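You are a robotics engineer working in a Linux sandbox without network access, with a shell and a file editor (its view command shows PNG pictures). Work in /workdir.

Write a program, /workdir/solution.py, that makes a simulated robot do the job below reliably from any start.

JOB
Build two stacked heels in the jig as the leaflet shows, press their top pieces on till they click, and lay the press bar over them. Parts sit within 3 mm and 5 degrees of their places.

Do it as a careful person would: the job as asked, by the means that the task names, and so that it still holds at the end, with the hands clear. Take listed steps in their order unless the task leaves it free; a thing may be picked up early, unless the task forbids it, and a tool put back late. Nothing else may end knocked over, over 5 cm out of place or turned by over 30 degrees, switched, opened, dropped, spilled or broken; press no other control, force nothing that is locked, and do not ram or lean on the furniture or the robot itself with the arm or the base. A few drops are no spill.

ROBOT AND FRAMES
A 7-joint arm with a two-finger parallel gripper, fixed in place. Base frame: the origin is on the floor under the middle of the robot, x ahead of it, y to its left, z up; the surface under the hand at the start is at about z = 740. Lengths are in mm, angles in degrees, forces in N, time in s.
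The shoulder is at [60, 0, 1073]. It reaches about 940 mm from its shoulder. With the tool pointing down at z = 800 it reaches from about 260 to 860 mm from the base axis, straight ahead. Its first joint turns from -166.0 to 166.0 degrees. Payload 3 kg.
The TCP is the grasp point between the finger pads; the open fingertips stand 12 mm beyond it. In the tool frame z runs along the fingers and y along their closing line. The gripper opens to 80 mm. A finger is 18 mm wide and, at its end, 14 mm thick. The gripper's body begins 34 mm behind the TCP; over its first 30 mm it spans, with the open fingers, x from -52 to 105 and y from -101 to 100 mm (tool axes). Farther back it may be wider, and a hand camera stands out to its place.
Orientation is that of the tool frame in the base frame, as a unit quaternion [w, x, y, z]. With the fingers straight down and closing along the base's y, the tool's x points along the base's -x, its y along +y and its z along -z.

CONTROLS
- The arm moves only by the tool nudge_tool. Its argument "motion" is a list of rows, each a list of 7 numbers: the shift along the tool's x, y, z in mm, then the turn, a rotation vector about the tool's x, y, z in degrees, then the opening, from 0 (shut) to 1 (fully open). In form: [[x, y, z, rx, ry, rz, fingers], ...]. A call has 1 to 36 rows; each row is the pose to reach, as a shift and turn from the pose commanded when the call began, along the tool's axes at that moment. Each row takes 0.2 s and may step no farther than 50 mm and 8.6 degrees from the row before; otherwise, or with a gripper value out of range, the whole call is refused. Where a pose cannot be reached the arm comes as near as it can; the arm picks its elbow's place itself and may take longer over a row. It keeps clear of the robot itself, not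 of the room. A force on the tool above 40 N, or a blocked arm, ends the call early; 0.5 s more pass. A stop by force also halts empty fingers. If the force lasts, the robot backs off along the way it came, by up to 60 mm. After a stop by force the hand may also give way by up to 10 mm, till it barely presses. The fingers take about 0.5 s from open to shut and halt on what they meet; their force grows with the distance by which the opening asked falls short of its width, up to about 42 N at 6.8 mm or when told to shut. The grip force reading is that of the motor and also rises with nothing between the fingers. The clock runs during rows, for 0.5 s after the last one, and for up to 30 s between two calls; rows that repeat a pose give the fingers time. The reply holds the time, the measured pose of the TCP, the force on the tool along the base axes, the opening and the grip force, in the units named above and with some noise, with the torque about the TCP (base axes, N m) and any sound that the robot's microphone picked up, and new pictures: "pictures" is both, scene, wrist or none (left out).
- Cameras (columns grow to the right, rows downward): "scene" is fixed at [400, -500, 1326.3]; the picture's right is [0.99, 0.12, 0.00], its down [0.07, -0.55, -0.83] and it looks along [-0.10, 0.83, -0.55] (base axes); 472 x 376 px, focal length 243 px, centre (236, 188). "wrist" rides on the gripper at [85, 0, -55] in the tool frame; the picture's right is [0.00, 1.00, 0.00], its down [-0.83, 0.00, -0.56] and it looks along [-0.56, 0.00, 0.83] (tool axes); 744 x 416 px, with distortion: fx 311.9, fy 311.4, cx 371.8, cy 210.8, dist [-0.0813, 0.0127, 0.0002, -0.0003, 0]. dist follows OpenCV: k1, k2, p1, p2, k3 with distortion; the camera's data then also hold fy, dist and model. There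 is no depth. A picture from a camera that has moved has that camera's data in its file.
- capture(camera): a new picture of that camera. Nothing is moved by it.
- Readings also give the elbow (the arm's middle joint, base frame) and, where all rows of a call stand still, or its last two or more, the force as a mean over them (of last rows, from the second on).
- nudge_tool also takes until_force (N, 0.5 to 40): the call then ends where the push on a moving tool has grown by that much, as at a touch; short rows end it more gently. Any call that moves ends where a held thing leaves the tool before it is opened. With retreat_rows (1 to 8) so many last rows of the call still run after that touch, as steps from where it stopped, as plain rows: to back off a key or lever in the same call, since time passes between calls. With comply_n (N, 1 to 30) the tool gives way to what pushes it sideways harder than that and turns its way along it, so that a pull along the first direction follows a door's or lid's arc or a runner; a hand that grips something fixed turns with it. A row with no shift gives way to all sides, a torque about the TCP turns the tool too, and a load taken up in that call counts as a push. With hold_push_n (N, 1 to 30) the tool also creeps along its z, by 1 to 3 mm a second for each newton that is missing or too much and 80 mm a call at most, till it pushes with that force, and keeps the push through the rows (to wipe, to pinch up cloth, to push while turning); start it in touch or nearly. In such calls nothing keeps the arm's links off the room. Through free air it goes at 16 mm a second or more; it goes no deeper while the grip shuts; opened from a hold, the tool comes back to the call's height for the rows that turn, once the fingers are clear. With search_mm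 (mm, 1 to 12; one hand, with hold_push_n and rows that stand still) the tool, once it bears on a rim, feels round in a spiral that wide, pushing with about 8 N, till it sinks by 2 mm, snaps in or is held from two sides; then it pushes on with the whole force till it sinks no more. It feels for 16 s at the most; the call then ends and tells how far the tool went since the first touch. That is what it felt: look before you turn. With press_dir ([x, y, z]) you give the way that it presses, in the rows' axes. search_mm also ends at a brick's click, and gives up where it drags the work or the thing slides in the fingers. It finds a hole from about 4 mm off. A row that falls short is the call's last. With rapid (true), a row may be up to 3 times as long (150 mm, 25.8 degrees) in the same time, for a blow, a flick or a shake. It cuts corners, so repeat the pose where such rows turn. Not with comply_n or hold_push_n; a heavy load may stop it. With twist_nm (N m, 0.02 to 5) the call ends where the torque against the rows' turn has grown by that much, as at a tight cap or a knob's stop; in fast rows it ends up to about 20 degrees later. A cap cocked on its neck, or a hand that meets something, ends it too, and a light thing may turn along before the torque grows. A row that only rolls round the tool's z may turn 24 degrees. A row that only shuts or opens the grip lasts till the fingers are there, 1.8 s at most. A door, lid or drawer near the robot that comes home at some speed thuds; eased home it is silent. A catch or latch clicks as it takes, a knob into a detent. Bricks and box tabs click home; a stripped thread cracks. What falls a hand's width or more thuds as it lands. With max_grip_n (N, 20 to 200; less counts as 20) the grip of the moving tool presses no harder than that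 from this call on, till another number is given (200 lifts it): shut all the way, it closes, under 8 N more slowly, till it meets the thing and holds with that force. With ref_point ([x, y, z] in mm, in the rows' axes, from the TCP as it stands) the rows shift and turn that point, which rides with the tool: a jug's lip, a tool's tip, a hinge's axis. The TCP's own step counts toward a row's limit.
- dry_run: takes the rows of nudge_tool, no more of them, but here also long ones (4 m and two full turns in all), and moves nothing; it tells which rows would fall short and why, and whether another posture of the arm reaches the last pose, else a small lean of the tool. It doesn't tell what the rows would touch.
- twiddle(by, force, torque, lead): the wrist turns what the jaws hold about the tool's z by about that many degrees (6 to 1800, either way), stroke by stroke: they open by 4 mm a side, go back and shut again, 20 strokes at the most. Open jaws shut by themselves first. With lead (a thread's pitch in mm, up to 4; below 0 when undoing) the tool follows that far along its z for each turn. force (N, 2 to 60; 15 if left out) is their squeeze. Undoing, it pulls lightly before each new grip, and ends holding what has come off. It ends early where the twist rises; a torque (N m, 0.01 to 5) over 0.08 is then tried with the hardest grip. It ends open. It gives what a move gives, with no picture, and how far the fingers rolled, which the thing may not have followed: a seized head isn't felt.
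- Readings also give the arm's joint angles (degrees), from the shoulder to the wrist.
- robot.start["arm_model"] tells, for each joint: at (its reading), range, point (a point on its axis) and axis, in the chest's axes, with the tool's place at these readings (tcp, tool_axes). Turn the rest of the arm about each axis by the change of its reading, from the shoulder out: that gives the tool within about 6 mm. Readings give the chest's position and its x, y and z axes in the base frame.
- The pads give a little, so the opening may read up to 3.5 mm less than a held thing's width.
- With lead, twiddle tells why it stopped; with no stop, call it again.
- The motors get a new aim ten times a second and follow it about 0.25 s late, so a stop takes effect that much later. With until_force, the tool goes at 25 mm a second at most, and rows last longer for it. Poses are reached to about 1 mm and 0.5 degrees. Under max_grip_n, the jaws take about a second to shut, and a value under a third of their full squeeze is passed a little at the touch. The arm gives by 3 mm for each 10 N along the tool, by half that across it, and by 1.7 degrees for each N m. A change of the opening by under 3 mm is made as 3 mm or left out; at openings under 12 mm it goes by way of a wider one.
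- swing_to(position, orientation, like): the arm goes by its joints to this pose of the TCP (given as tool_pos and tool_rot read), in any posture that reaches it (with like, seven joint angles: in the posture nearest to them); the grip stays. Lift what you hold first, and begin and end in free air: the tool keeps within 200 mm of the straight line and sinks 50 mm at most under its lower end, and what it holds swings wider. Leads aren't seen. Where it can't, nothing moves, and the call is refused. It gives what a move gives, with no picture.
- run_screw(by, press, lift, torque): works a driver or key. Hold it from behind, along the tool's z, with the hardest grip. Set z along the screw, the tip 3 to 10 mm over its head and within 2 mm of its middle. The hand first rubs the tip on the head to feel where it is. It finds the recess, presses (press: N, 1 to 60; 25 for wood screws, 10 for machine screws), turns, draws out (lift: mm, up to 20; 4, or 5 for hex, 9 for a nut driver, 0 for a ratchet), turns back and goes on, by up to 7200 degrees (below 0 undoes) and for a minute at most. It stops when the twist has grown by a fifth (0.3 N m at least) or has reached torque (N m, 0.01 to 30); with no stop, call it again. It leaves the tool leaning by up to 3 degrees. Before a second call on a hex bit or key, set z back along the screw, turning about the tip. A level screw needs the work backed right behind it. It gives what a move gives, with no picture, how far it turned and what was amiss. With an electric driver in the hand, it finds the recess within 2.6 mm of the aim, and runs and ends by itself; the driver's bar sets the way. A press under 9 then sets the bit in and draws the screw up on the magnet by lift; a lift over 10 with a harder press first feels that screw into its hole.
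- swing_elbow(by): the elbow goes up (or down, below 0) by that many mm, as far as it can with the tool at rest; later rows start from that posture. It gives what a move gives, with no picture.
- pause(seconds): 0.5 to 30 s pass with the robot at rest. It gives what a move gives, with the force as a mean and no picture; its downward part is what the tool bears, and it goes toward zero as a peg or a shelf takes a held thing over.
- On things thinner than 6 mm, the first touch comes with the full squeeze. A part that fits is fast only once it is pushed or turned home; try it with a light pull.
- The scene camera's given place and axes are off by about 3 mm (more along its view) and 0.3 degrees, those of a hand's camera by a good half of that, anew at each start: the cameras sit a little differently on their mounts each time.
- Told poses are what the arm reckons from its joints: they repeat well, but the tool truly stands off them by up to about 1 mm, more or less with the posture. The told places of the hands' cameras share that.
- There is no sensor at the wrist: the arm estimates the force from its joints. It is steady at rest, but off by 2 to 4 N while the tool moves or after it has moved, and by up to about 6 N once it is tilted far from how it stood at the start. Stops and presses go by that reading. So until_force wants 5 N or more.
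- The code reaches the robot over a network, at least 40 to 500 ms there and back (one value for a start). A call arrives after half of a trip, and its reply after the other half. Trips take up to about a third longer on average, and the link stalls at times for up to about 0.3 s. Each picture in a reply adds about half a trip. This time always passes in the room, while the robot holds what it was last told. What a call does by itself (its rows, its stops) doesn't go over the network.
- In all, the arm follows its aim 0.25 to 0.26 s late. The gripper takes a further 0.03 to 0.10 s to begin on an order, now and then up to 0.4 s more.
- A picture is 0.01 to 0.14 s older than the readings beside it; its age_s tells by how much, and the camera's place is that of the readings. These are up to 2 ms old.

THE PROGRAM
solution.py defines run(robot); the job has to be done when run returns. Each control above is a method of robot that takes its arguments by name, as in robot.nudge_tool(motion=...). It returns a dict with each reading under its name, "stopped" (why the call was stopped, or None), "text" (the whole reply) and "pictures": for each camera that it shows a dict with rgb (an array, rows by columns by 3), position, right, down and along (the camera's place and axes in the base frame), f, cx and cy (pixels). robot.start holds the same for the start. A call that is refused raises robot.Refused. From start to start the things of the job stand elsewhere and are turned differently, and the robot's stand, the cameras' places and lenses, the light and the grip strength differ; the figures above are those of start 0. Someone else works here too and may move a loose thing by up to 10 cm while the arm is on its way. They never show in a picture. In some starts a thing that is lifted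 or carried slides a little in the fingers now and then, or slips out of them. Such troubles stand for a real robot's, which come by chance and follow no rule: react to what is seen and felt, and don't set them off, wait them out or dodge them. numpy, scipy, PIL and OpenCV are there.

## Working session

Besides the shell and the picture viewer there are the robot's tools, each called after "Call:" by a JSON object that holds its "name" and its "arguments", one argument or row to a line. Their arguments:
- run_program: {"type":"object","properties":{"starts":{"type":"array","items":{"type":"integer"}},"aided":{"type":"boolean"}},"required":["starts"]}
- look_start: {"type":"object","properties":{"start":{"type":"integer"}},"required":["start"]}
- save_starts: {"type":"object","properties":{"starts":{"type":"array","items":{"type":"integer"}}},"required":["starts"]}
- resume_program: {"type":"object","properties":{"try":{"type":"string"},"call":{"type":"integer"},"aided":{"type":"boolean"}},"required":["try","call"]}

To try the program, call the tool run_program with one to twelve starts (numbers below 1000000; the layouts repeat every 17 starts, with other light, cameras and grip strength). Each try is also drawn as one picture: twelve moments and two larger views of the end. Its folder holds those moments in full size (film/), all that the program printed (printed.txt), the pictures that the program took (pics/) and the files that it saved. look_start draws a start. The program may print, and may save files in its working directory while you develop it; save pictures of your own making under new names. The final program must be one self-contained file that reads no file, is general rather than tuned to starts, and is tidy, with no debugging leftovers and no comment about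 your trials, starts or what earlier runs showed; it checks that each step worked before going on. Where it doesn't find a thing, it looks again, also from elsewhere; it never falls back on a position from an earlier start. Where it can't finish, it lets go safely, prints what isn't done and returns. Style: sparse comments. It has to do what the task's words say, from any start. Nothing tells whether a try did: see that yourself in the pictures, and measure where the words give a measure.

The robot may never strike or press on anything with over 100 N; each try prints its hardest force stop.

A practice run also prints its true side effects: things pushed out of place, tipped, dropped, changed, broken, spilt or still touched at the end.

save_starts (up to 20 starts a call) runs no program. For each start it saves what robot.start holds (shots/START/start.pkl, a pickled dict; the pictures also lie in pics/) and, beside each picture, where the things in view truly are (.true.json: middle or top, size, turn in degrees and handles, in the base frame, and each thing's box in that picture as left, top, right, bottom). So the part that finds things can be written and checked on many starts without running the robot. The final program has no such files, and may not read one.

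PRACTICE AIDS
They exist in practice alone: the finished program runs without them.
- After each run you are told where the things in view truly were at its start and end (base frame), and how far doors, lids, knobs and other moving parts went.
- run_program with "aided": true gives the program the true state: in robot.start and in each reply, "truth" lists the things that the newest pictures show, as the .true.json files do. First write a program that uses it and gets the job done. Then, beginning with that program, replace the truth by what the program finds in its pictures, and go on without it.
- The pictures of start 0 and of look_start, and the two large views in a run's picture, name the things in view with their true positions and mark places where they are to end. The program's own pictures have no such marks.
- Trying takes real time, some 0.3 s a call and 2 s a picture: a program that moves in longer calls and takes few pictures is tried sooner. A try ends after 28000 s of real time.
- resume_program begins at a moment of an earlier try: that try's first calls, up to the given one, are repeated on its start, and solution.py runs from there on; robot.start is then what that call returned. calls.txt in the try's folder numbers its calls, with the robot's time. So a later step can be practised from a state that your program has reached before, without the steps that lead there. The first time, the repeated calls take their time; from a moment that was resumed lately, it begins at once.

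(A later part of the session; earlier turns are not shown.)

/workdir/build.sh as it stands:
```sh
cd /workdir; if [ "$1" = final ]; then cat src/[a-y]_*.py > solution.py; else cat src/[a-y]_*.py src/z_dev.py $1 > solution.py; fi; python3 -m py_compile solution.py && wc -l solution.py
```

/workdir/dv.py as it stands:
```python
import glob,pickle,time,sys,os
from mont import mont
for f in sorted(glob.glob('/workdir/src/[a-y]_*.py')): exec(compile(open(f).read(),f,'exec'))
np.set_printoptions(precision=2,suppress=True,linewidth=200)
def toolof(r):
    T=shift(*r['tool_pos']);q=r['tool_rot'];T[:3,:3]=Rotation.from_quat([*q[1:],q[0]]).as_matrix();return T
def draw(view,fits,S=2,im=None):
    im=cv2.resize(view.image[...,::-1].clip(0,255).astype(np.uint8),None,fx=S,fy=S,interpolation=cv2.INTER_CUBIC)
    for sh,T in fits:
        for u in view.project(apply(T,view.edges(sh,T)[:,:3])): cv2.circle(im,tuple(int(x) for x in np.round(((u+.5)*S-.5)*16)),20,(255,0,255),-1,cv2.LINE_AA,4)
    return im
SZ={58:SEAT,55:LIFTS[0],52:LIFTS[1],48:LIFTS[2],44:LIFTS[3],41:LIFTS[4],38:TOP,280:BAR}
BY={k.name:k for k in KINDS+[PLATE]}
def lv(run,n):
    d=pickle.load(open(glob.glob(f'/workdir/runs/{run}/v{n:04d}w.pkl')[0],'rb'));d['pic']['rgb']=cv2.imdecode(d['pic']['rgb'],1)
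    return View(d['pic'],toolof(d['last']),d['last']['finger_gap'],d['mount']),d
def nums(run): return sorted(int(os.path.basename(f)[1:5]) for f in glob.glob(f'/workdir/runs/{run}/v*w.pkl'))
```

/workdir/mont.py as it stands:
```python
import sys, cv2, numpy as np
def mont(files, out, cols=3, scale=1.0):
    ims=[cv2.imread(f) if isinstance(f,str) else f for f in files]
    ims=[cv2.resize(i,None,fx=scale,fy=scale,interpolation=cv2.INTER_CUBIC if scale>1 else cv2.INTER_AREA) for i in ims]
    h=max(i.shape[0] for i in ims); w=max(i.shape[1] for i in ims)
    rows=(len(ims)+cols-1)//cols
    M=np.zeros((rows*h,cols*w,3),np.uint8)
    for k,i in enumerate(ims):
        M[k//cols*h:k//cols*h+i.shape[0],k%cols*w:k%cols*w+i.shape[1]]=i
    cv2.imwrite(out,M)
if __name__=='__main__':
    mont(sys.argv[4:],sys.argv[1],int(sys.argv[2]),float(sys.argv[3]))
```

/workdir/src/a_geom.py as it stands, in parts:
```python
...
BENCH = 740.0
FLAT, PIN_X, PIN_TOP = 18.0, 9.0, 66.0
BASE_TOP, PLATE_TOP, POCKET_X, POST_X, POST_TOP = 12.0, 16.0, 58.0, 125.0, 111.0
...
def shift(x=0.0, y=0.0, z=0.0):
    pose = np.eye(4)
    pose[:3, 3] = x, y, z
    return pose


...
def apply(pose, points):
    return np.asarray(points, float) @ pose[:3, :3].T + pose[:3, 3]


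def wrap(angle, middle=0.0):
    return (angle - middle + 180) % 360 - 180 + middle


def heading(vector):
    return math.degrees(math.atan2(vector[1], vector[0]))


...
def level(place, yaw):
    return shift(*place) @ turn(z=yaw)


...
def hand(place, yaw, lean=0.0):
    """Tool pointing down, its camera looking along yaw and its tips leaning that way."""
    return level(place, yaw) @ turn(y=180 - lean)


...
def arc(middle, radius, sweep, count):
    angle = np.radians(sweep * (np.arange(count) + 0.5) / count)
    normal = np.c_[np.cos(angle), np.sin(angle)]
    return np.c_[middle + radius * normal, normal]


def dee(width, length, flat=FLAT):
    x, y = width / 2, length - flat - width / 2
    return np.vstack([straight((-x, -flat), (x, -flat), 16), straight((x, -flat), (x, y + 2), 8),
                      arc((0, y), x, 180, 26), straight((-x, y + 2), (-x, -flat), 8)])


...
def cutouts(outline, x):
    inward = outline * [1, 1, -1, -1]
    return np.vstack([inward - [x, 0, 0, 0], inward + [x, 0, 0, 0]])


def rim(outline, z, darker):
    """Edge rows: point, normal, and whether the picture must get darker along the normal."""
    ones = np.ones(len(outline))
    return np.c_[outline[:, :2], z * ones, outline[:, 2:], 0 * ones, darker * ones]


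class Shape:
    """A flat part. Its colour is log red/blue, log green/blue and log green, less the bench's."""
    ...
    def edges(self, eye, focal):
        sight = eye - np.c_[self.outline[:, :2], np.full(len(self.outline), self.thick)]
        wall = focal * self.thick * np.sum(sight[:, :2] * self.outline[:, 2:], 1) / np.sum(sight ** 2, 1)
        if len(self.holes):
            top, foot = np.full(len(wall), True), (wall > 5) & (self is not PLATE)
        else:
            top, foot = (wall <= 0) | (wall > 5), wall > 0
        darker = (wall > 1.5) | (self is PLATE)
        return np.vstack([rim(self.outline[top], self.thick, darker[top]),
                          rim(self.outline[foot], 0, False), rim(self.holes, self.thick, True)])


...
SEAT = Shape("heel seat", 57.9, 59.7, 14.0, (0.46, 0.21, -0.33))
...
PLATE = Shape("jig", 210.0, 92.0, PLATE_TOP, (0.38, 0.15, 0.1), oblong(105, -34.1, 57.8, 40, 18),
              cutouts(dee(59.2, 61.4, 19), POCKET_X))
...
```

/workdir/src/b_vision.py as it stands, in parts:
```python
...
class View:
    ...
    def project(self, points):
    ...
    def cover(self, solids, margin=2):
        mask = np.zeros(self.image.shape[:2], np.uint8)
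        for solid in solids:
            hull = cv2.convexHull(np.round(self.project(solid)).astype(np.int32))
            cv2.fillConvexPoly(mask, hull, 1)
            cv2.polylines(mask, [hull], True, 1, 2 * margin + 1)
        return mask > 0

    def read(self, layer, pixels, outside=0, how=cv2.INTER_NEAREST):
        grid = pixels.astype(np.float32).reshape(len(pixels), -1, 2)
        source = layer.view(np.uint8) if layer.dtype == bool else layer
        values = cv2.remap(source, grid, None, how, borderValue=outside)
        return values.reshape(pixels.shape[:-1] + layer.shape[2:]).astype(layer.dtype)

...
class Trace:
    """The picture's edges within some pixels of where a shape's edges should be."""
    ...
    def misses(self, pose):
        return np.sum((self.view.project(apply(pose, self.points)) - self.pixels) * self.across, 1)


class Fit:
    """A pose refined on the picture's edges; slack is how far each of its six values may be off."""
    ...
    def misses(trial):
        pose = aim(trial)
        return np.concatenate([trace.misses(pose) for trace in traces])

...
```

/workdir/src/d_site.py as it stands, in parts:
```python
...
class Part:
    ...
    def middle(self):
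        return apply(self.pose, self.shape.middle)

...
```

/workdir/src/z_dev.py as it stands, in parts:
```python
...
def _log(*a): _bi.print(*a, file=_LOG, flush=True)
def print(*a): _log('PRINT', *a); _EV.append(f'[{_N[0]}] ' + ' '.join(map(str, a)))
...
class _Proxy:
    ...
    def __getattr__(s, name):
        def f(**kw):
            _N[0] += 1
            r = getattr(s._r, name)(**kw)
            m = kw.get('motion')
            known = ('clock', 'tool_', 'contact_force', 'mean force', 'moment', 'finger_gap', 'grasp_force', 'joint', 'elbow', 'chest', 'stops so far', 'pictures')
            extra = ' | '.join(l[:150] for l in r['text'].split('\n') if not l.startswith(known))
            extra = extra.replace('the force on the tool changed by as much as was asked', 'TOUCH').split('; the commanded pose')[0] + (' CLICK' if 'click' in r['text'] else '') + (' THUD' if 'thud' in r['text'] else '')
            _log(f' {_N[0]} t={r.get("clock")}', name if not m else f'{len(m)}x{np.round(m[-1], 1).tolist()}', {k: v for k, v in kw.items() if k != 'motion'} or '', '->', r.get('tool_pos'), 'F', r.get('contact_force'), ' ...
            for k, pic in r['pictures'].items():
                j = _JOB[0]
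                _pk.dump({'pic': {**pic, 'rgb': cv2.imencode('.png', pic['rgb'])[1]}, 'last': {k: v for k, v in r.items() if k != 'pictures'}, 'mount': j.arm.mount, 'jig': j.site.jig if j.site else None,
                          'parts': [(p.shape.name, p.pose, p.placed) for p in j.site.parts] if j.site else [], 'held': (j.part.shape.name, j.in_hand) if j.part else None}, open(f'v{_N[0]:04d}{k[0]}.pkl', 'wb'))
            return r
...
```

View /workdir/m1.png

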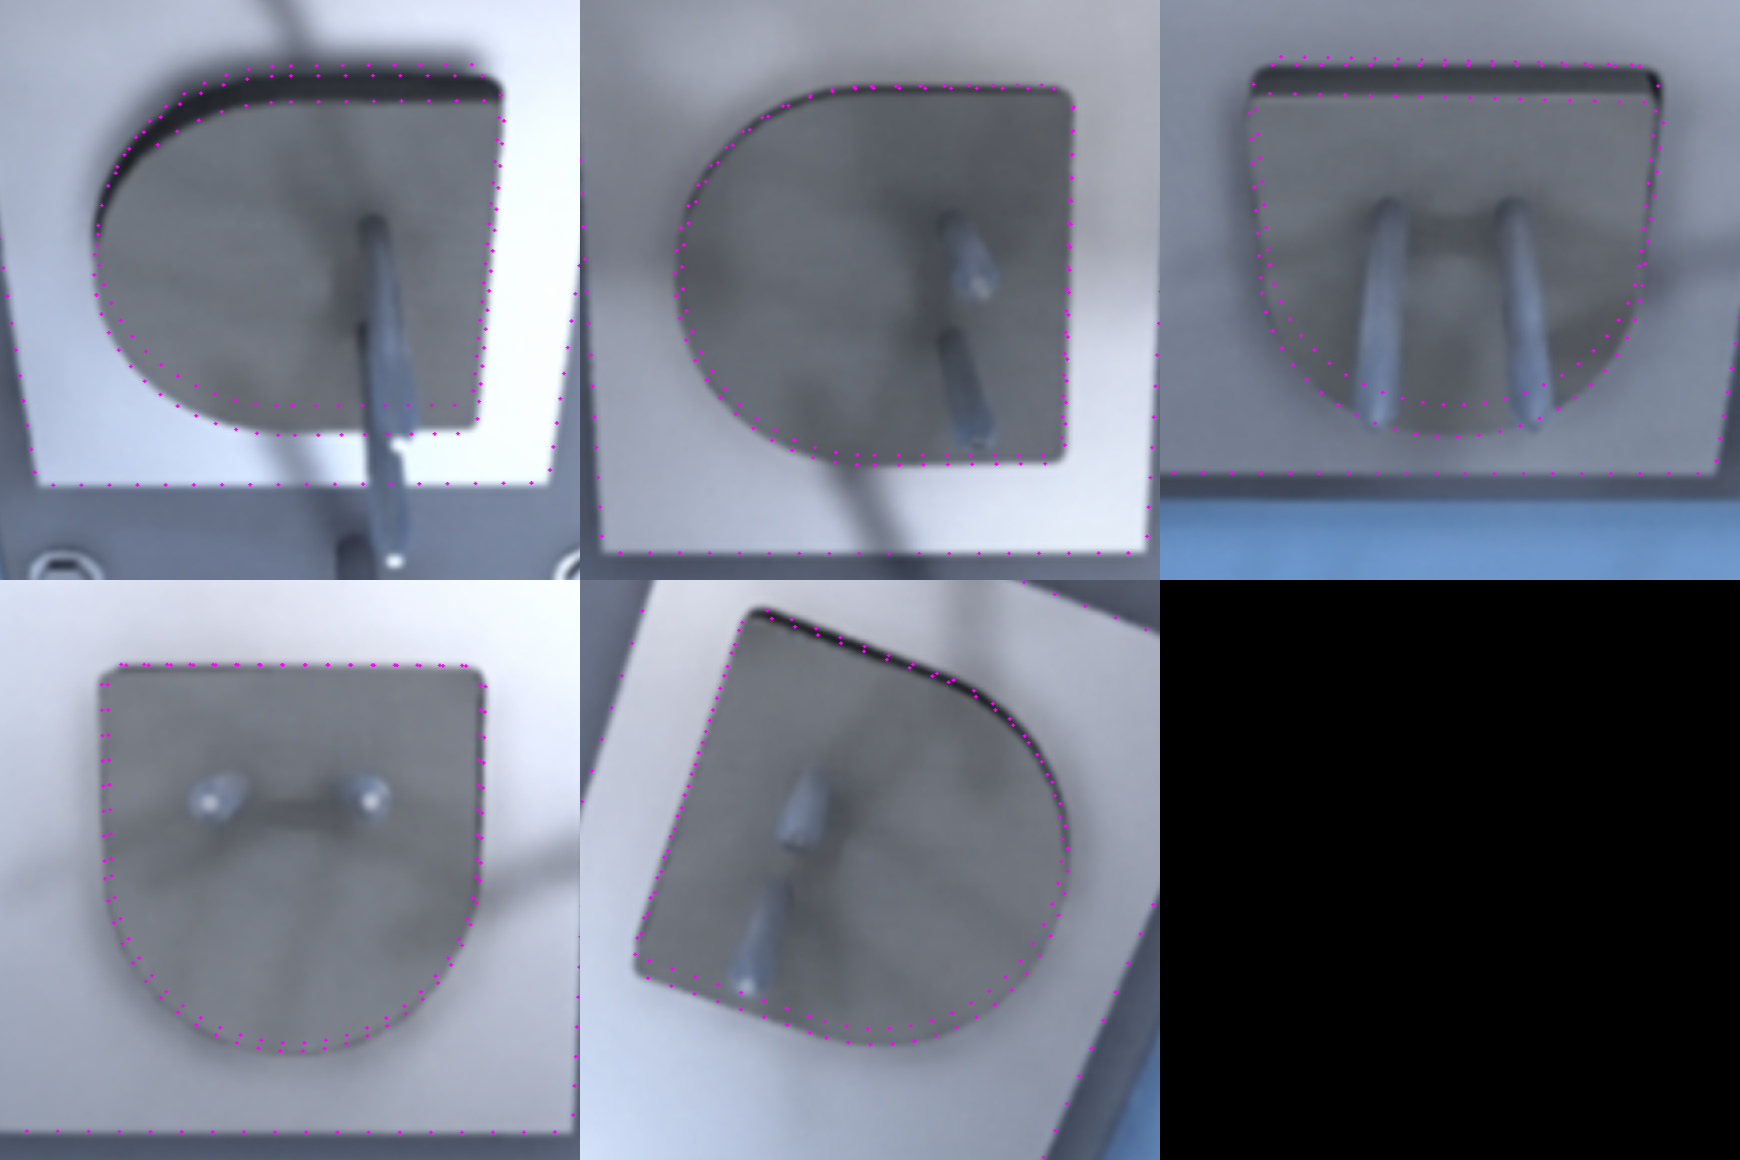

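```bash
cd /workdir && cat > t1.py <<'E'
from dv import *
jig=level((585.15,-0.27,740.09),-89.98)
vs=[lv('009_start6',n)[0] for n in nums('009_start6')]
class TopOnly(Shape):
    def edges(s,eye,f):
        e=Shape.edges(s,eye,f*0.6); return e[e[:,2]>1]
for th in (11,11.5,12,12.5,13,14):
  for W,L in ((57.9,59.7),):
    S=TopOnly('s',W,L,th,(0,0,0))
    r=[]
    for v in vs:
        p=Fit(v,PLATE,jig,(.7,.7,.7,.1,.1,.3),(3,2,1.5),v.cover([apply(jig@shift(-58,0,12),SEAT.solid)],4))
        f=Fit(v,S,p.pose@shift(-58,0,12),(1.5, 1.5, 0.05, .05, .05, 2), (3, 2, 1.5)); r.append(np.r_[f.change[[0,1,5]],f.support,p.change[:3]])
    print(th);print(np.array(r))
# in hand
for th in (11,12,12.5,13,14):
  for n in (40,46,48):
    v,d=lv('008_start6',n)
    S=Shape('s',57.9,59.7,th,(0,0,0))
    g=level((500.11, 446.38, 740.07), -97.09) if n==40 else v.tool@inv(hand((9,0,38),180))
    f=Fit(v,S,g,(1.5, 1.5, 0.1, .1, .1, 2), (7, 4, 2.5, 1.5)); print(th,n,f.change,f.support)
E
python3 t1.py
```

```text
11
[[-0.79 -0.5   0.55  0.72 -0.48 -0.15 -0.11]
 [-0.05 -0.49  0.79  0.77 -0.19  0.1  -0.31]
 [ 0.35  2.09 -0.79  0.69 -0.15  0.03  0.11]
 [-0.33 -0.86 -0.32  0.67 -0.1   0.32 -0.13]
 [ 1.42 -0.67  0.32  0.62  0.06  0.21 -0.15]]
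11.5
[[-0.41 -0.4   0.54  0.78 -0.48 -0.15 -0.11]
 [ 0.09 -0.42  0.79  0.81 -0.19  0.1  -0.31]
 [ 0.29  1.69 -0.97  0.74 -0.15  0.03  0.11]
 [-0.28 -0.83 -0.31  0.74 -0.1   0.32 -0.13]
 [ 1.25 -0.63  0.31  0.65  0.06  0.21 -0.15]]
12
[[-0.04 -0.32  0.54  0.8  -0.48 -0.15 -0.11]
 [ 0.21 -0.37  0.82  0.81 -0.19  0.1  -0.31]
 [ 0.24  1.29 -0.96  0.74 -0.15  0.03  0.11]
 [-0.21 -0.82 -0.31  0.74 -0.1   0.32 -0.13]
 [ 1.09 -0.57  0.36  0.69  0.06  0.21 -0.15]]
12.5
[[ 0.35 -0.23  0.53  0.85 -0.48 -0.15 -0.11]
 [ 0.31 -0.33  0.84  0.83 -0.19  0.1  -0.31]
 [ 0.14  0.01  0.13  0.64 -0.15  0.03  0.11]
 [-0.13 -0.81 -0.28  0.76 -0.1   0.32 -0.13]
 [ 0.93 -0.54  0.32  0.77  0.06  0.21 -0.15]]
13
[[ 0.69 -0.14  0.44  0.94 -0.48 -0.15 -0.11]
 [ 0.42 -0.26  0.85  0.87 -0.19  0.1  -0.31]
 [ 0.12 -0.2   0.35  0.67 -0.15  0.03  0.11]
 [-0.02 -0.8  -0.2   0.74 -0.1   0.32 -0.13]
 [ 0.79 -0.55  0.19  0.77  0.06  0.21 -0.15]]
14
[[ 1.21 -0.03  0.35  0.88 -0.48 -0.15 -0.11]
 [ 0.89 -0.02  0.77  0.83 -0.19  0.1  -0.31]
 [ 0.21 -0.62  0.4   0.72 -0.15  0.03  0.11]
 [ 0.17 -0.75 -0.15  0.67 -0.1   0.32 -0.13]
 [ 0.55 -0.51 -0.    0.81  0.06  0.21 -0.15]]
11 40 [-0.91 -0.27  0.02  0.    0.   -0.15] 0.4507042253521127
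11 46 [-1.86  0.16  0.01  0.   -0.01 -1.05] 0.3958333333333333
11 48 [-1.75  0.4   0.02  0.   -0.01 -1.54] 0.375
12 40 [-0.61 -0.11  0.03  0.01  0.01  0.01] 0.704225352112676
12 46 [-1.73  0.87  0.02  0.01  0.    0.85] 0.6739130434782609
12 48 [-1.51  0.94  0.01  0.01  0.01  0.76] 0.574468085106383
12.5 40 [-0.49 -0.06  0.03  0.01  0.01  0.05] 0.8732394366197183
12.5 46 [-1.69  0.7   0.02  0.01  0.    0.52] 0.6382978723404256
12.5 48 [-1.48  0.86  0.01  0.01  0.01  0.99] 0.5531914893617021
13 40 [-0.36 -0.03  0.01  0.01  0.01  0.01] 0.9014084507042254
13 46 [-1.7   0.41  0.02  0.01 -0.01 -0.28] 0.6808510638297872
13 48 [-1.54  0.47  0.03  0.02 -0.01 -0.19] 0.6382978723404256
14 40 [ 0.    0.02 -0.01  0.   -0.01 -0.01] 0.8611111111111112
14 46 [-1.47  0.18 -0.01 -0.01  0.    0.35] 0.5319148936170213
14 48 [-1.34  0.31 -0.01 -0.01  0.   -0.12] 0.574468085106383
```

```bash
cd /workdir && cat > t1.py <<'E'
from dv import *
ims=[]
for n in (40,46):
    v,d=lv('008_start6',n)
    S=SEAT
    g=level((500.11, 446.38, 740.07), -97.09) if n==40 else v.tool@inv(hand((9,0,38),180))
    f=Fit(v,S,g,(1.5, 1.5, 0.1, .1, .1, 2), (7, 4, 2.5, 1.5))
    v.image=(v.image-30)*2
    im=draw(v,[(SEAT,g)],5)
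    c=(v.project(f.middle[None])[0]*5).astype(int)
    im=cv2.copyMakeBorder(im,500,500,500,500,0)
    ims.append(im[c[1]+500-420:c[1]+500+320,c[0]+500-450:c[0]+500+450])
mont(ims,'m1.png',2,1)
E
python3 t1.py
```

```text
(no output)
```

View /workdir/m1.png

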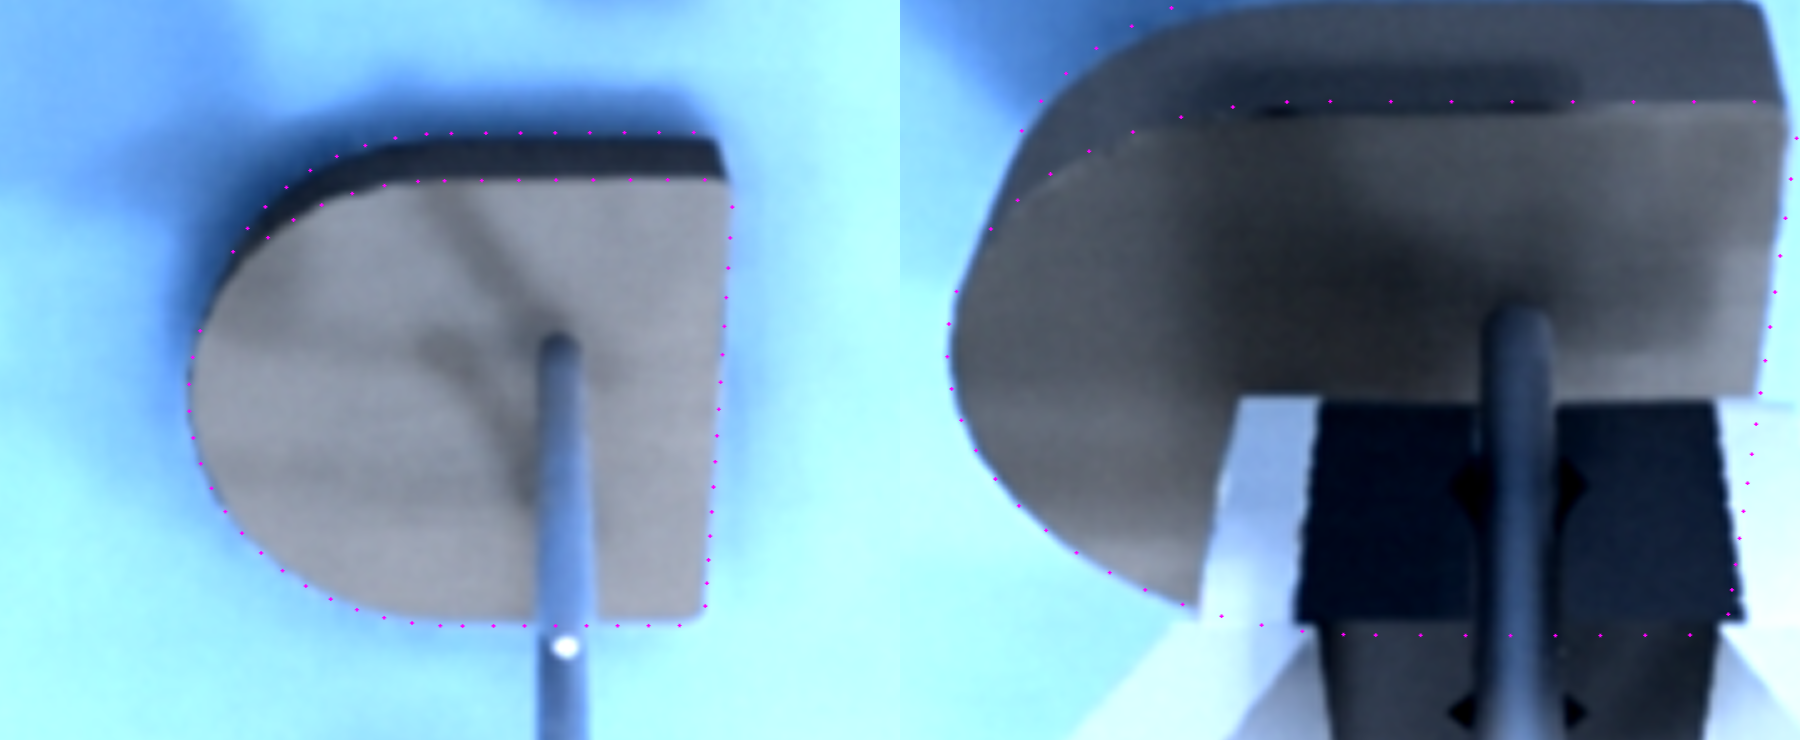

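```bash
cd /workdir && python3 - <<'E'
s=open('src/a_geom.py').read()
s=s.replace("rim(self.outline[foot], 0, False)","rim(self.outline[foot], CHAMFER * (self is SEAT), False)")
s=s.replace("FLAT, PIN_X, PIN_TOP = 18.0, 9.0, 66.0","FLAT, PIN_X, PIN_TOP, CHAMFER = 18.0, 9.0, 66.0, 1.6")
open('src/a_geom.py','w').write(s)
s=open('src/z_dev.py').read()
s=s.replace("""            for k, pic in r['pictures'].items():
""","""            if r.get('truth') and r['pictures'] and _JOB[0].site:
                for t in r['truth']:
                    c = np.array(t.get('centre', (0, 0, 0)))
                    if c[2] > 750 and t['name'] != 'leaflet' and norm(c[:2] - _JOB[0].arm.pose[:2, 3]) < 60 and t['foot_top_z'][0] > 741: _log('      truth', t['name'], t['size'][0], apply(inv(_JOB[0].site.jig), c), 'yaw', wrap(t['yaw'] - heading(_JOB[0].site.jig[:, 0])).__round__(1), 'tilt', t['tilt'], t['foot_top_z'])
            for k, pic in r['pictures'].items():
""")
open('src/z_dev.py','w').write(s)
E
sh build.sh
```

```text
1000 solution.py
```

Call:
{"name": "run_program", "arguments": {
  "starts": [6],
  "aided": true
}}

```text
start 6: the program ran to its end; ended at 430 s after 195 calls; force stops 0; side effects: none; picture: runs/010_start6/film.png
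truly, at the start (base frame, mm): heel seat middle [512.0, 445.0, 773.0], turned -97.0 degrees; heel lift middle [616.0, 402.0, 744.0], turned 140.0 degrees; heel lift middle [705.0, 187.0, 744.0], turned -55.0 degrees; heel lift middle [377.0, 177.0, 744.0], turned 1.0 degrees; heel lift middle [494.0, 156.0, 744.0], turned 24.0 degrees; heel lift middle [632.0, 274.0, 744.0], turned -12.0 degrees; heel seat middle [400.0, -291.0, 773.0], turned 36.0 degrees; heel lift middle [455.0, 19.0, 744.0], turned -146.0 degrees; heel lift middle [539.0, -557.0, 744.0], turned -98.0 degrees; heel lift middle [505.0, -197.0, 744.0], turned 127.0 degrees; heel lift middle [635.0, -306.0, 744.0], turned 80.0 degrees; heel lift middle [393.0, -192.0, 744.0], turned 166.0 degrees; press bar middle [732.0, -210.0, 748.0], turned -92.0 degrees; top piece middle [742.0, 388.0, 745.0], turned -34.0 degrees; top piece middle [732.0, 108.0, 745.0], turned -27.0 degrees
truly, at the end (base frame, mm): heel lift middle [494.0, 156.0, 744.0], turned 24.0 degrees; heel seat middle [598.0, -58.0, 785.0], turned -90.0 degrees; heel lift middle [597.0, -58.0, 770.0], turned -90.0 degrees; heel lift middle [595.0, -58.0, 779.0], turned -90.0 degrees; heel lift middle [487.0, -217.0, 744.0], turned 124.0 degrees; heel lift middle [635.0, -306.0, 744.0], turned 80.0 degrees; heel lift middle [393.0, -192.0, 744.0], turned 166.0 degrees; press bar middle [732.0, -210.0, 748.0], turned -92.0 degrees
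[195] trouble: the hand cannot get at the red lift
[195] the hand cannot get at the red lift cpu 10s
```

```bash
cd /workdir && cat > lg.sh <<'E'
# lg.sh run from to : compact log
awk -v a=$2 -v b=$3 '/^ [0-9]+ t=/{n=$1} n>=a && n<=b' runs/$1*/log.txt | sed -e 's/ q \[[^]]*\]//' -e "s/{'pictures': 'wrist'}/PIC/" -e "s/{'until_force': \([0-9.]*\)}/uf\1/" -e 's/-0\.0\b/0/g' -e 's/\.0\b//g' -e 's/, / /g' -e 's/  */ /g' -e 's/ t=[0-9.]*//' -e 's/stopped in row/row/' -e 's/array//g' | cut -c1-210
E
grep -v '^ [0-9]' runs/010_start6/log.txt | sed -e 's/  */ /g' | tail -n +12 | grep -v CHOOSE | cut -c1-170; sh lg.sh 010 186 195
```

```text
 truth heel seat 58.0 [-444.23 -73.04 57.48] yaw -7.0 tilt 0 [765.0, 831.0]
 fit check_hold heel seat chg [-0.19 0.22 -0.09 -0.12 0.66 0.17] sup 0.89 seen 0.64
 truth heel seat 58.0 [-58.18 10.75 157.48] yaw -0.0 tilt 0 [865.0, 931.0]
 fit check_hold heel seat chg [ 0.7 0.3 -0.02 0.1 -1.4 0.38] sup 0.74 seen 0.64
 fit insert jig chg [-0.17 0.25 0.01 0. 0. 0.01] sup 1.00 seen 0.54
 truth heel seat 58.0 [-58.18 11.75 44.48] yaw -1.0 tilt 0 [752.0, 818.0]
 fit insert heel seat chg [ 0.23 -0.51 -0.06 0.22 -0.58 -0.58] sup 0.89 seen 1.00
 fit insert jig chg [-0.28 -0.1 0.11 -0. -0. 0. ] sup 1.00 seen 0.26
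FIT_PART ('heel seat', 1)
 truth heel seat 58.0 [ 290.71 -185.44 56.48] yaw 125.0 tilt 0 [764.0, 830.0]
 fit check_hold heel seat chg [ 0.28 -0.11 -0.05 -0.16 -0.5 0.37] sup 0.94 seen 0.65
 truth heel seat 58.0 [ 57.82 10.69 158.48] yaw -0.0 tilt 0 [866.0, 932.0]
 fit check_hold heel seat chg [ 0.16 0.47 0.08 -0.04 -0.37 0.24] sup 0.85 seen 0.64
 fit insert jig chg [-0.03 -0.09 0.13 -0. -0.01 -0.01] sup 0.99 seen 0.47
 truth heel seat 58.0 [58.82 11.69 44.48] yaw -1.0 tilt 0 [752.0, 818.0]
 fit insert heel seat chg [-0.53 -0.26 1.11 0.68 0.66 -0.01] sup 0.87 seen 1.00
 fit insert jig chg [ 0.23 -0.17 0.27 0.01 0. -0.02] sup 1.00 seen 0.27
FIT_PART ('brown lift', -1)
 truth heel lift 55.0 [-402.17 29.94 29.48] yaw -130.0 tilt 0 [765.0, 775.0]
 fit check_hold brown lift chg [-0.05 0.28 -0.33 0.07 0.19 -0.25] sup 0.77 seen 0.78
 truth heel seat 58.0 [-58.18 11.75 44.48] yaw -1.0 tilt 0 [752.0, 818.0]
 truth heel lift 55.0 [-58.18 9.75 118.48] yaw -0.0 tilt 0 [854.0, 863.0]
 fit check_hold brown lift chg [-0.34 -0.48 -0.4 0.29 0.14 -0.01] sup 0.70 seen 0.79
 fit insert jig chg [-0.03 -0.12 0.08 0. -0.01 0.03] sup 1.00 seen 0.24
 truth heel seat 58.0 [-58.18 11.75 44.48] yaw -0.0 tilt 0 [752.0, 818.0]
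 truth heel lift 55.0 [-58.18 9.75 29.48] yaw -1.0 tilt 0 [766.0, 775.0]
 fit insert brown lift chg [ 0.44 -0.31 -0.57 0.13 -0.49 -0.74] sup 0.76 seen 1.00
 fit insert jig chg [ 0.03 -0.02 0.05 -0. -0.01 0. ] sup 1.00 seen 0.25
FIT_PART ('brown lift', 1)
 truth heel lift 55.0 [ -19.26 -130.27 28.48] yaw -56.0 tilt 0 [765.0, 774.0]
 fit check_hold brown lift chg [-0.22 0.56 -0.39 0.33 0.29 -0.06] sup 0.76 seen 0.77
PARKING_PLACE = [ 449.12 27.36 740.52 -176.34 0. ] (0.1s)
 truth heel lift 55.0 [ -17.26 -135.27 28.48] yaw -87.0 tilt 0 [764.0, 773.0]
 fit check_hold brown lift chg [ 0.56 -0.13 -0.48 0.3 -0.66 0.17] sup 0.72 seen 0.77
 truth heel seat 58.0 [58.82 11.69 44.48] yaw -1.0 tilt 0 [752.0, 818.0]
 truth heel lift 55.0 [57.82 10.69 98.48] yaw -0.0 tilt 1 [834.0, 844.0]
 fit check_hold brown lift chg [ 0.15 -0.04 0.03 -0.04 0.09 0.19] sup 0.75 seen 0.77
 fit insert jig chg [-0. -0.27 0.06 0. 0.01 -0.01] sup 1.00 seen 0.20
 truth heel seat 58.0 [57.82 12.69 44.48] yaw -0.0 tilt 0 [752.0, 818.0]
 truth heel lift 55.0 [57.82 10.69 29.48] yaw -0.0 tilt 0 [766.0, 775.0]
 fit insert brown lift chg [-0.41 0.71 -0.22 0.26 0.3 0.03] sup 0.78 seen 1.00
 fit insert jig chg [ 0.39 -0.11 0.1 0. -0. -0.01] sup 1.00 seen 0.25
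FIT_PART ('tan lift', -1)
 truth heel lift 52.0 [-187.12 118.82 29.48] yaw 35.0 tilt 0 [766.0, 775.0]
 fit check_hold tan lift chg [-0.65 0.19 -0.49 0.08 0.29 -0.06] sup 0.73 seen 0.75
 truth heel seat 58.0 [-58.18 11.75 44.48] yaw -0.0 tilt 0 [752.0, 818.0]
 truth heel lift 55.0 [-58.18 9.75 29.48] yaw -1.0 tilt 0 [766.0, 775.0]
 truth heel lift 52.0 [-58.18 8.75 134.48] yaw -0.0 tilt 0 [870.0, 879.0]
 fit check_hold tan lift chg [-0.79 -0.06 -0.34 0.33 0.17 -0.25] sup 0.76 seen 0.76
 fit insert jig chg [-0.04 0.01 0.05 -0. -0.01 -0.01] sup 1.00 seen 0.28
 truth heel seat 58.0 [-58.18 11.75 44.48] yaw -0.0 tilt 0 [752.0, 818.0]
 truth heel lift 55.0 [-57.18 9.75 29.48] yaw -1.0 tilt 0 [766.0, 775.0]
 truth heel lift 52.0 [-58.18 8.75 38.48] yaw -0.0 tilt 0 [775.0, 784.0]
 fit insert tan lift chg [ 0.42 0.33 -0.66 0.12 -0.31 0.29] sup 0.87 seen 1.00
 fit insert jig chg [ 0.01 -0.08 0.17 -0. 0. 0.04] sup 1.00 seen 0.24
FIT_PART ('tan lift', 1)
 truth heel lift 52.0 [556.79 -46.58 29.48] yaw -8.0 tilt 0 [765.0, 775.0]
 fit check_hold tan lift chg [ 0.35 -0.09 -0.26 -0.1 -0.6 -0.05] sup 0.79 seen 0.74
 truth heel seat 58.0 [57.82 12.69 44.48] yaw -0.0 tilt 0 [752.0, 818.0]
 truth heel lift 55.0 [57.82 10.69 29.48] yaw -0.0 tilt 0 [766.0, 775.0]
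 truth heel lift 52.0 [ 57.82 9.69 132.48] yaw -0.0 tilt 1 [868.0, 878.0]
 fit check_hold tan lift chg [-0.21 -0.18 -0.09 0.05 -0.04 -0.04] sup 0.77 seen 0.74
 fit insert jig chg [ 0.2 -0.24 -0.14 -0. 0. -0.02] sup 1.00 seen 0.28
 truth heel seat 58.0 [57.82 12.69 44.48] yaw -0.0 tilt 0 [752.0, 818.0]
 truth heel lift 55.0 [57.82 11.69 29.48] yaw -0.0 tilt 0 [766.0, 775.0]
 truth heel lift 52.0 [57.82 9.69 38.48] yaw -0.0 tilt 0 [775.0, 784.0]
 fit insert tan lift chg [-0.44 0.56 -0.54 -0.29 -0.26 -0.17] sup 0.85 seen 1.00
 fit insert jig chg [ 0.03 -0.21 -0.08 0. 0. -0.01] sup 1.00 seen 0.23
FIT_PART ('red lift', -1)
 truth heel lift 48.0 [-177.3 -209.19 28.48] yaw 91.0 tilt 0 [764.0, 774.0]
 fit check_hold red lift chg [-0.85 0.48 -0.47 -0.58 -0.56 0.54] sup 0.81 seen 0.74
 truth heel seat 58.0 [-58.18 11.75 44.48] yaw -0.0 tilt 0 [752.0, 818.0]
 truth heel lift 55.0 [-57.18 9.75 29.48] yaw -1.0 tilt 0 [766.0, 775.0]
 truth heel lift 52.0 [-58.18 8.75 38.48] yaw -0.0 tilt 0 [775.0, 784.0]
 truth heel lift 48.0 [-57.18 5.75 124.48] yaw -0.0 tilt 1 [860.0, 869.0]
 fit check_hold red lift chg [ 0.34 0.07 -0.51 0.22 1.3 0.01] sup 0.73 seen 0.75
 fit insert jig chg [ 0.01 0.16 0.02 0. -0.01 -0.02] sup 1.00 seen 0.25
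 truth heel seat 58.0 [-58.18 12.75 44.48] yaw -0.0 tilt 0 [752.0, 818.0]
 truth heel lift 55.0 [-58.18 10.75 29.48] yaw -1.0 tilt 0 [766.0, 775.0]
 truth heel lift 52.0 [-58.18 8.75 38.48] yaw -0.0 tilt 0 [775.0, 784.0]
 truth heel lift 48.0 [-58.18 6.75 47.48] yaw -1.0 tilt 0 [784.0, 793.0]
 fit insert red lift chg [-0.47 -0.21 -1.04 0.09 -0.27 -0.42] sup 0.73 seen 1.00
 fit insert jig chg [-0.24 -0.14 0.04 0. -0. 0.01] sup 1.00 seen 0.22
FIT_PART ('red lift', 1)
 truth heel lift 48.0 [197.77 -79.39 28.48] yaw -143.0 tilt 0 [764.0, 774.0]
 fit check_hold red lift chg [-0.09 0.24 -0.72 -0.33 -0.41 -0.55] sup 0.77 seen 0.74
PARKING_PLACE = [ 491.58 -213.45 740.52 126.43 0. ] (0.1s)
PRINT trouble: the hand cannot get at the red lift
PRINT the hand cannot get at the red lift
 186 13x[-0.1 0.4 62.5 -0.2 -0.2 0.1 0.7] uf10 -> [508.9 -193.5 767.3] F [0.5 1.3 2.9] g 59.5 
 187 6x[-0.2 -0.9 13.3 0.2 -0.3 0.1 0.7] uf8 -> [510.1 -194.5 754.8] F [0.1 1.4 1.5] g 59.5 
 188 4x[0 0 0 0 0 0 0] -> [510.2 -194.5 755] F [0.1 1.5 1.6] g 46.7 
 189 3x[-0.2 -0.1 -25 0 0 0 0] -> [510.1 -194.1 779.4] F [-0.7 0.9 1.3] g 46.7 
 190 1x[0 0 0 0 0 0 0] PIC -> [510.2 -194.3 779.3] F [-0.7 0.9 1.6] g 46.7 
 truth heel lift 48 [197.77 -79.39 28.48] yaw -143 tilt 0 [764 774]
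 fit check_hold red lift chg [-0.09 0.24 -0.72 -0.33 -0.41 -0.55] sup 0.77 seen 0.74
PARKING_PLACE = [ 491.58 -213.45 740.52 126.43 0. ] (0.1s)
 191 3x[27.8 -3.9 -1.6 0.2 0.7 0 0] -> [490.9 -214.7 781.4] F [0.8 1.3 1.1] g 46.7 
 192 5x[0 0.9 20.6 0 0 -0.1 0] uf8 -> [489.9 -214 760.5] F [0 0.8 2.8] g 46.7 
 193 7x[-0.3 -0.3 6.2 0 0 -0.1 0] uf5 -> [490.3 -213.6 755] F [-0.6 0.8 5.1] g 46.7 
 194 4x[0 0 0 0 0 0 0.7] -> [490.3 -213.5 754.1] F [0.5 0.9 2.1] g 56.8 
 195 2x[0.3 -0.2 -45 0 0 0 0.7] -> [489.8 -213.5 798.9] F [0.5 1 1] g 56.8 
PRINT trouble: the hand cannot get at the red lift
PRINT the hand cannot get at the red lift
```

View /workdir/runs/010_start6/map.png

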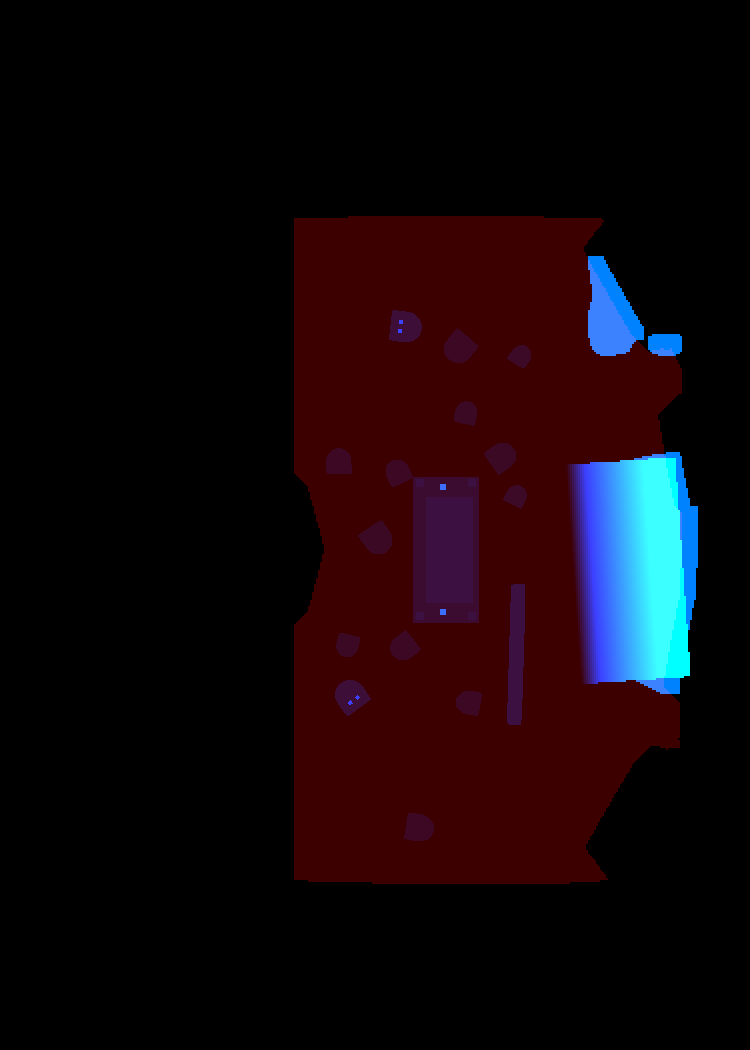

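```bash
cd /workdir && cat > t1.py <<'E'
from dv import *
ims=[]
for n in nums('010_start6'):
    v,d=lv('010_start6',n)
    if d['held'] and 'lift' in d['held'][0]:
        S=BY[d['held'][0]]
        f=Fit(v,S,v.tool@d['held'][1],(1.5, 1.5, 0.7, 1, 1.5, 2), (7, 4, 2.5, 1.5))
        im=draw(v,[(S,f.pose)],3)
        ims.append(im[570:1200,700:1500])
mont([ims[0],ims[1],ims[5],ims[10]],'m1.png',2,1)
E
python3 t1.py
```

```text
(no output)
```

View /workdir/m1.png

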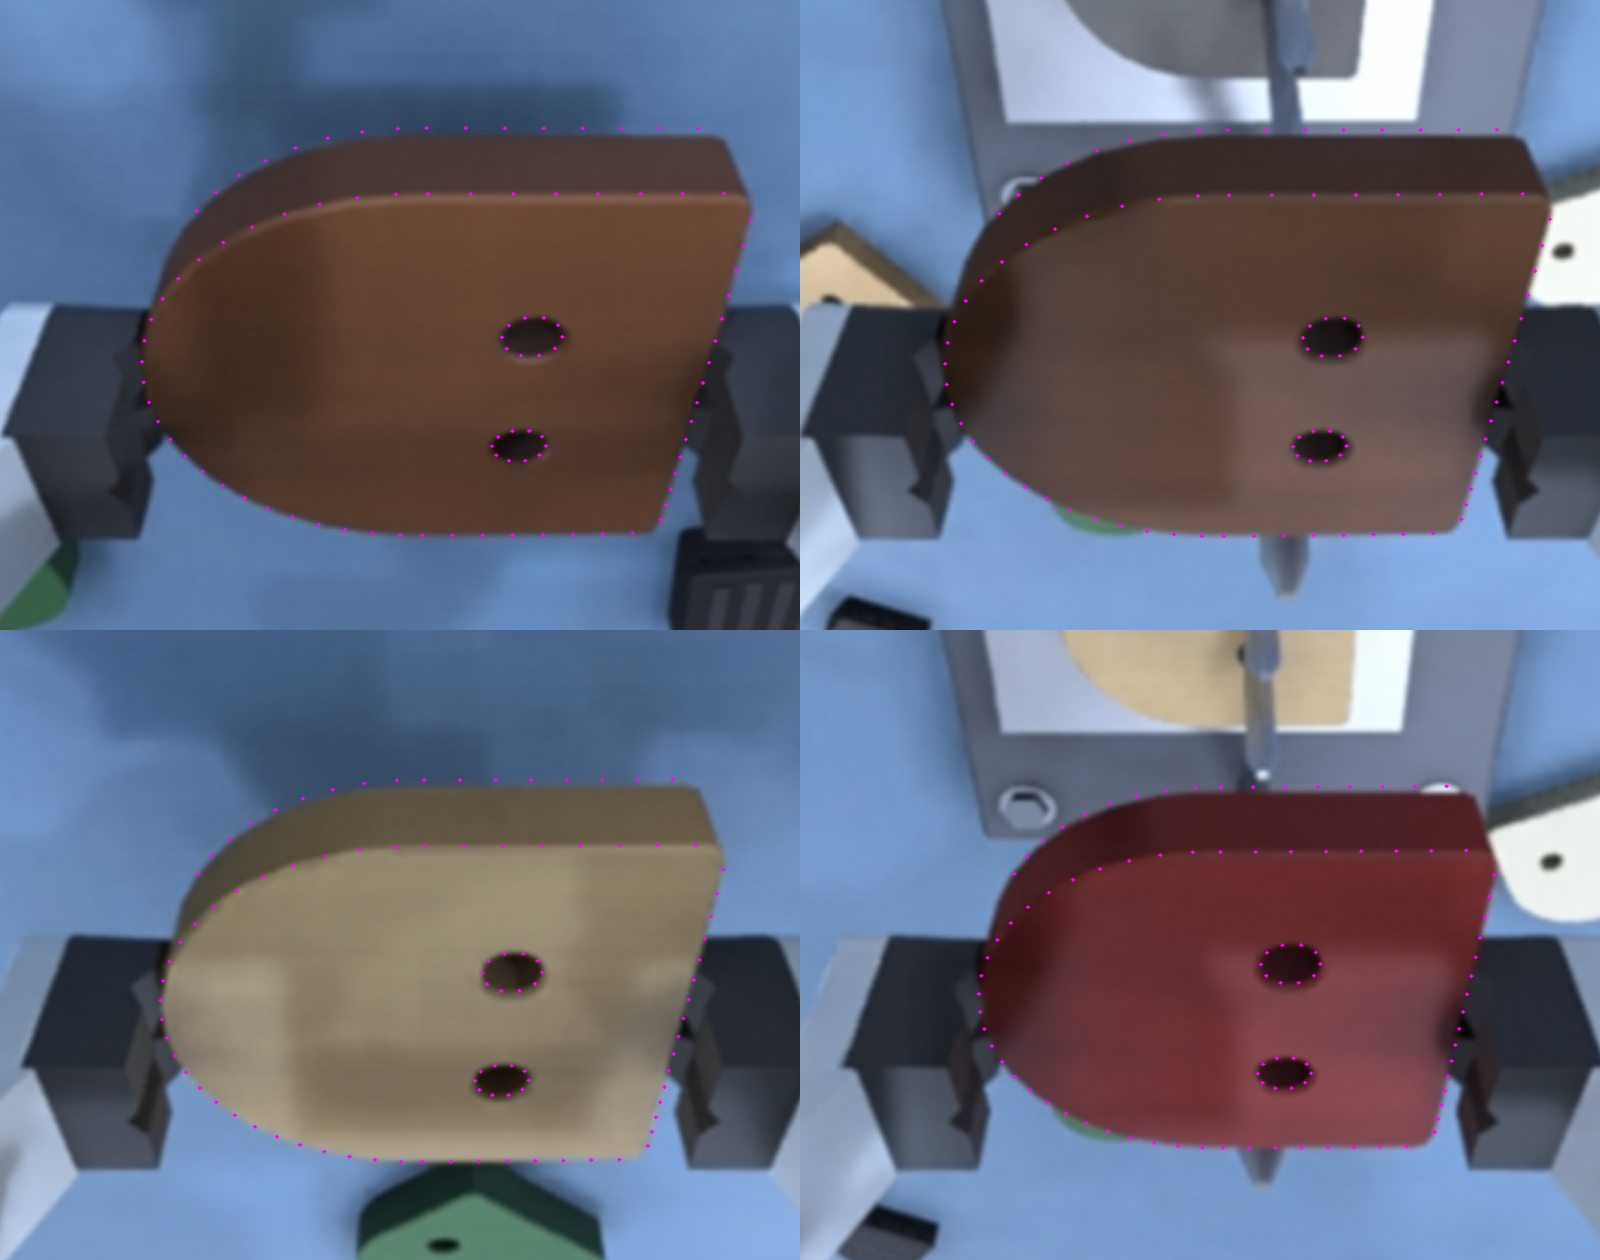

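```bash
cd /workdir && cat > t1.py <<'E'
from dv import *
data=[]
for n in nums('010_start6'):
    v,d=lv('010_start6',n)
    if d['held']: data.append((v,d['held'][0],v.tool@d['held'][1],'h'))
    elif n>39:
        for nm,T,pl in d['parts']:
            if norm(T[:2,3]-v.tool[:2,3])<40 and not pl: data.append((v,nm,T,'b'))
class Bev(Shape):
    def edges(s,eye,focal):
        e=Shape.edges(s,eye,focal); nh=len(s.holes); o=e[:len(e)-nh]
        top=o[:,2]>5
        sight=eye-o[:,:3]; flat=(np.sum(sight[:,:2]*o[:,3:5],1)<-sight[:,2])&top
        o[top&~flat,2]-=s.b; o[flat,:2]-=s.b*o[flat,3:5]; o[~top,2]=s.c
        return e
W={'heel seat':58,'brown lift':55,'tan lift':51.5,'red lift':48}
for b,c,dw,dl,hr in [(0,1,-.1,-.3,2.9),(.5,.5,0,0,2.9),(.6,.6,0,0,2.9),(.8,.8,0,0,2.9),(1,1,0,0,2.9),(.6,.6,0,0,3),(.6,.6,0,0,2.8),(.6,.6,-.1,-.1,2.9),(.6,.6,-.2,-.2,2.9)]:
    R={}
    for v,nm,T,k in data:
        S=Bev(nm,W[nm]+dw,W[nm]+2+dl,BY[nm].thick,(0,0,0),dee(W[nm]+dw,W[nm]+2+dl,18+dl/2),holes=None if 'seat' in nm else cutouts(arc((0,0),hr,360,10),9)); S.b=b;S.c=c
        f=Fit(v,S,T,(1.5, 1.5, 0.7, 1, 1.5, 2), (4, 2.5, 1.5))
        m=Trace(v,S,f.pose,1.5).misses(f.pose)
        R.setdefault(('seat' in nm,k),[]).append([f.support,np.mean(np.minimum(abs(m),1)),f.pose[2,3]-740.5 if k=='b' else f.change[2]])
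    print(b,c,dw,dl,hr,*[(k,np.mean(x,0)) for k,x in sorted(R.items())])
E
python3 t1.py | sed 's/array//g'
```

```text
0 1 -0.1 -0.3 2.9 ((False, 'b'), ([ 0.98,  0.16, -0.22])) ((False, 'h'), ([ 0.95,  0.15, -0.14])) ((True, 'b'), ([ 0.94,  0.26, -0.21])) ((True, 'h'), ([ 0.71,  0.42, -0.04]))
0.5 0.5 0 0 2.9 ((False, 'b'), ([ 0.97,  0.2 , -0.36])) ((False, 'h'), ([ 0.82,  0.3 , -0.16])) ((True, 'b'), ([ 0.97,  0.24, -0.26])) ((True, 'h'), ([0.74, 0.39, 0.04]))
0.6 0.6 0 0 2.9 ((False, 'b'), ([ 0.96,  0.22, -0.27])) ((False, 'h'), ([0.77, 0.35, 0.05])) ((True, 'b'), ([ 0.98,  0.21, -0.18])) ((True, 'h'), ([0.79, 0.34, 0.09]))
0.8 0.8 0 0 2.9 ((False, 'b'), ([ 0.94,  0.26, -0.1 ])) ((False, 'h'), ([0.65, 0.47, 0.21])) ((True, 'b'), ([0.98, 0.17, 0.  ])) ((True, 'h'), ([0.85, 0.27, 0.22]))
1 1 0 0 2.9 ((False, 'b'), ([0.9 , 0.3 , 0.05])) ((False, 'h'), ([0.66, 0.34, 0.15])) ((True, 'b'), ([0.97, 0.16, 0.21])) ((True, 'h'), ([0.87, 0.16, 0.36]))
0.6 0.6 0 0 3 ((False, 'b'), ([ 0.96,  0.21, -0.27])) ((False, 'h'), ([0.81, 0.34, 0.03])) ((True, 'b'), ([ 0.98,  0.21, -0.18])) ((True, 'h'), ([0.79, 0.34, 0.09]))
0.6 0.6 0 0 2.8 ((False, 'b'), ([ 0.95,  0.23, -0.25])) ((False, 'h'), ([0.78, 0.34, 0.06])) ((True, 'b'), ([ 0.98,  0.21, -0.18])) ((True, 'h'), ([0.79, 0.34, 0.09]))
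0.6 0.6 -0.1 -0.1 2.9 ((False, 'b'), ([ 0.96,  0.21, -0.14])) ((False, 'h'), ([0.78, 0.35, 0.11])) ((True, 'b'), ([ 0.98,  0.21, -0.07])) ((True, 'h'), ([0.8 , 0.34, 0.15]))
0.6 0.6 -0.2 -0.2 2.9 ((False, 'b'), ([ 0.96,  0.21, -0.  ])) ((False, 'h'), ([0.78, 0.35, 0.17])) ((True, 'b'), ([0.95, 0.21, 0.03])) ((True, 'h'), ([0.77, 0.35, 0.2 ]))
```

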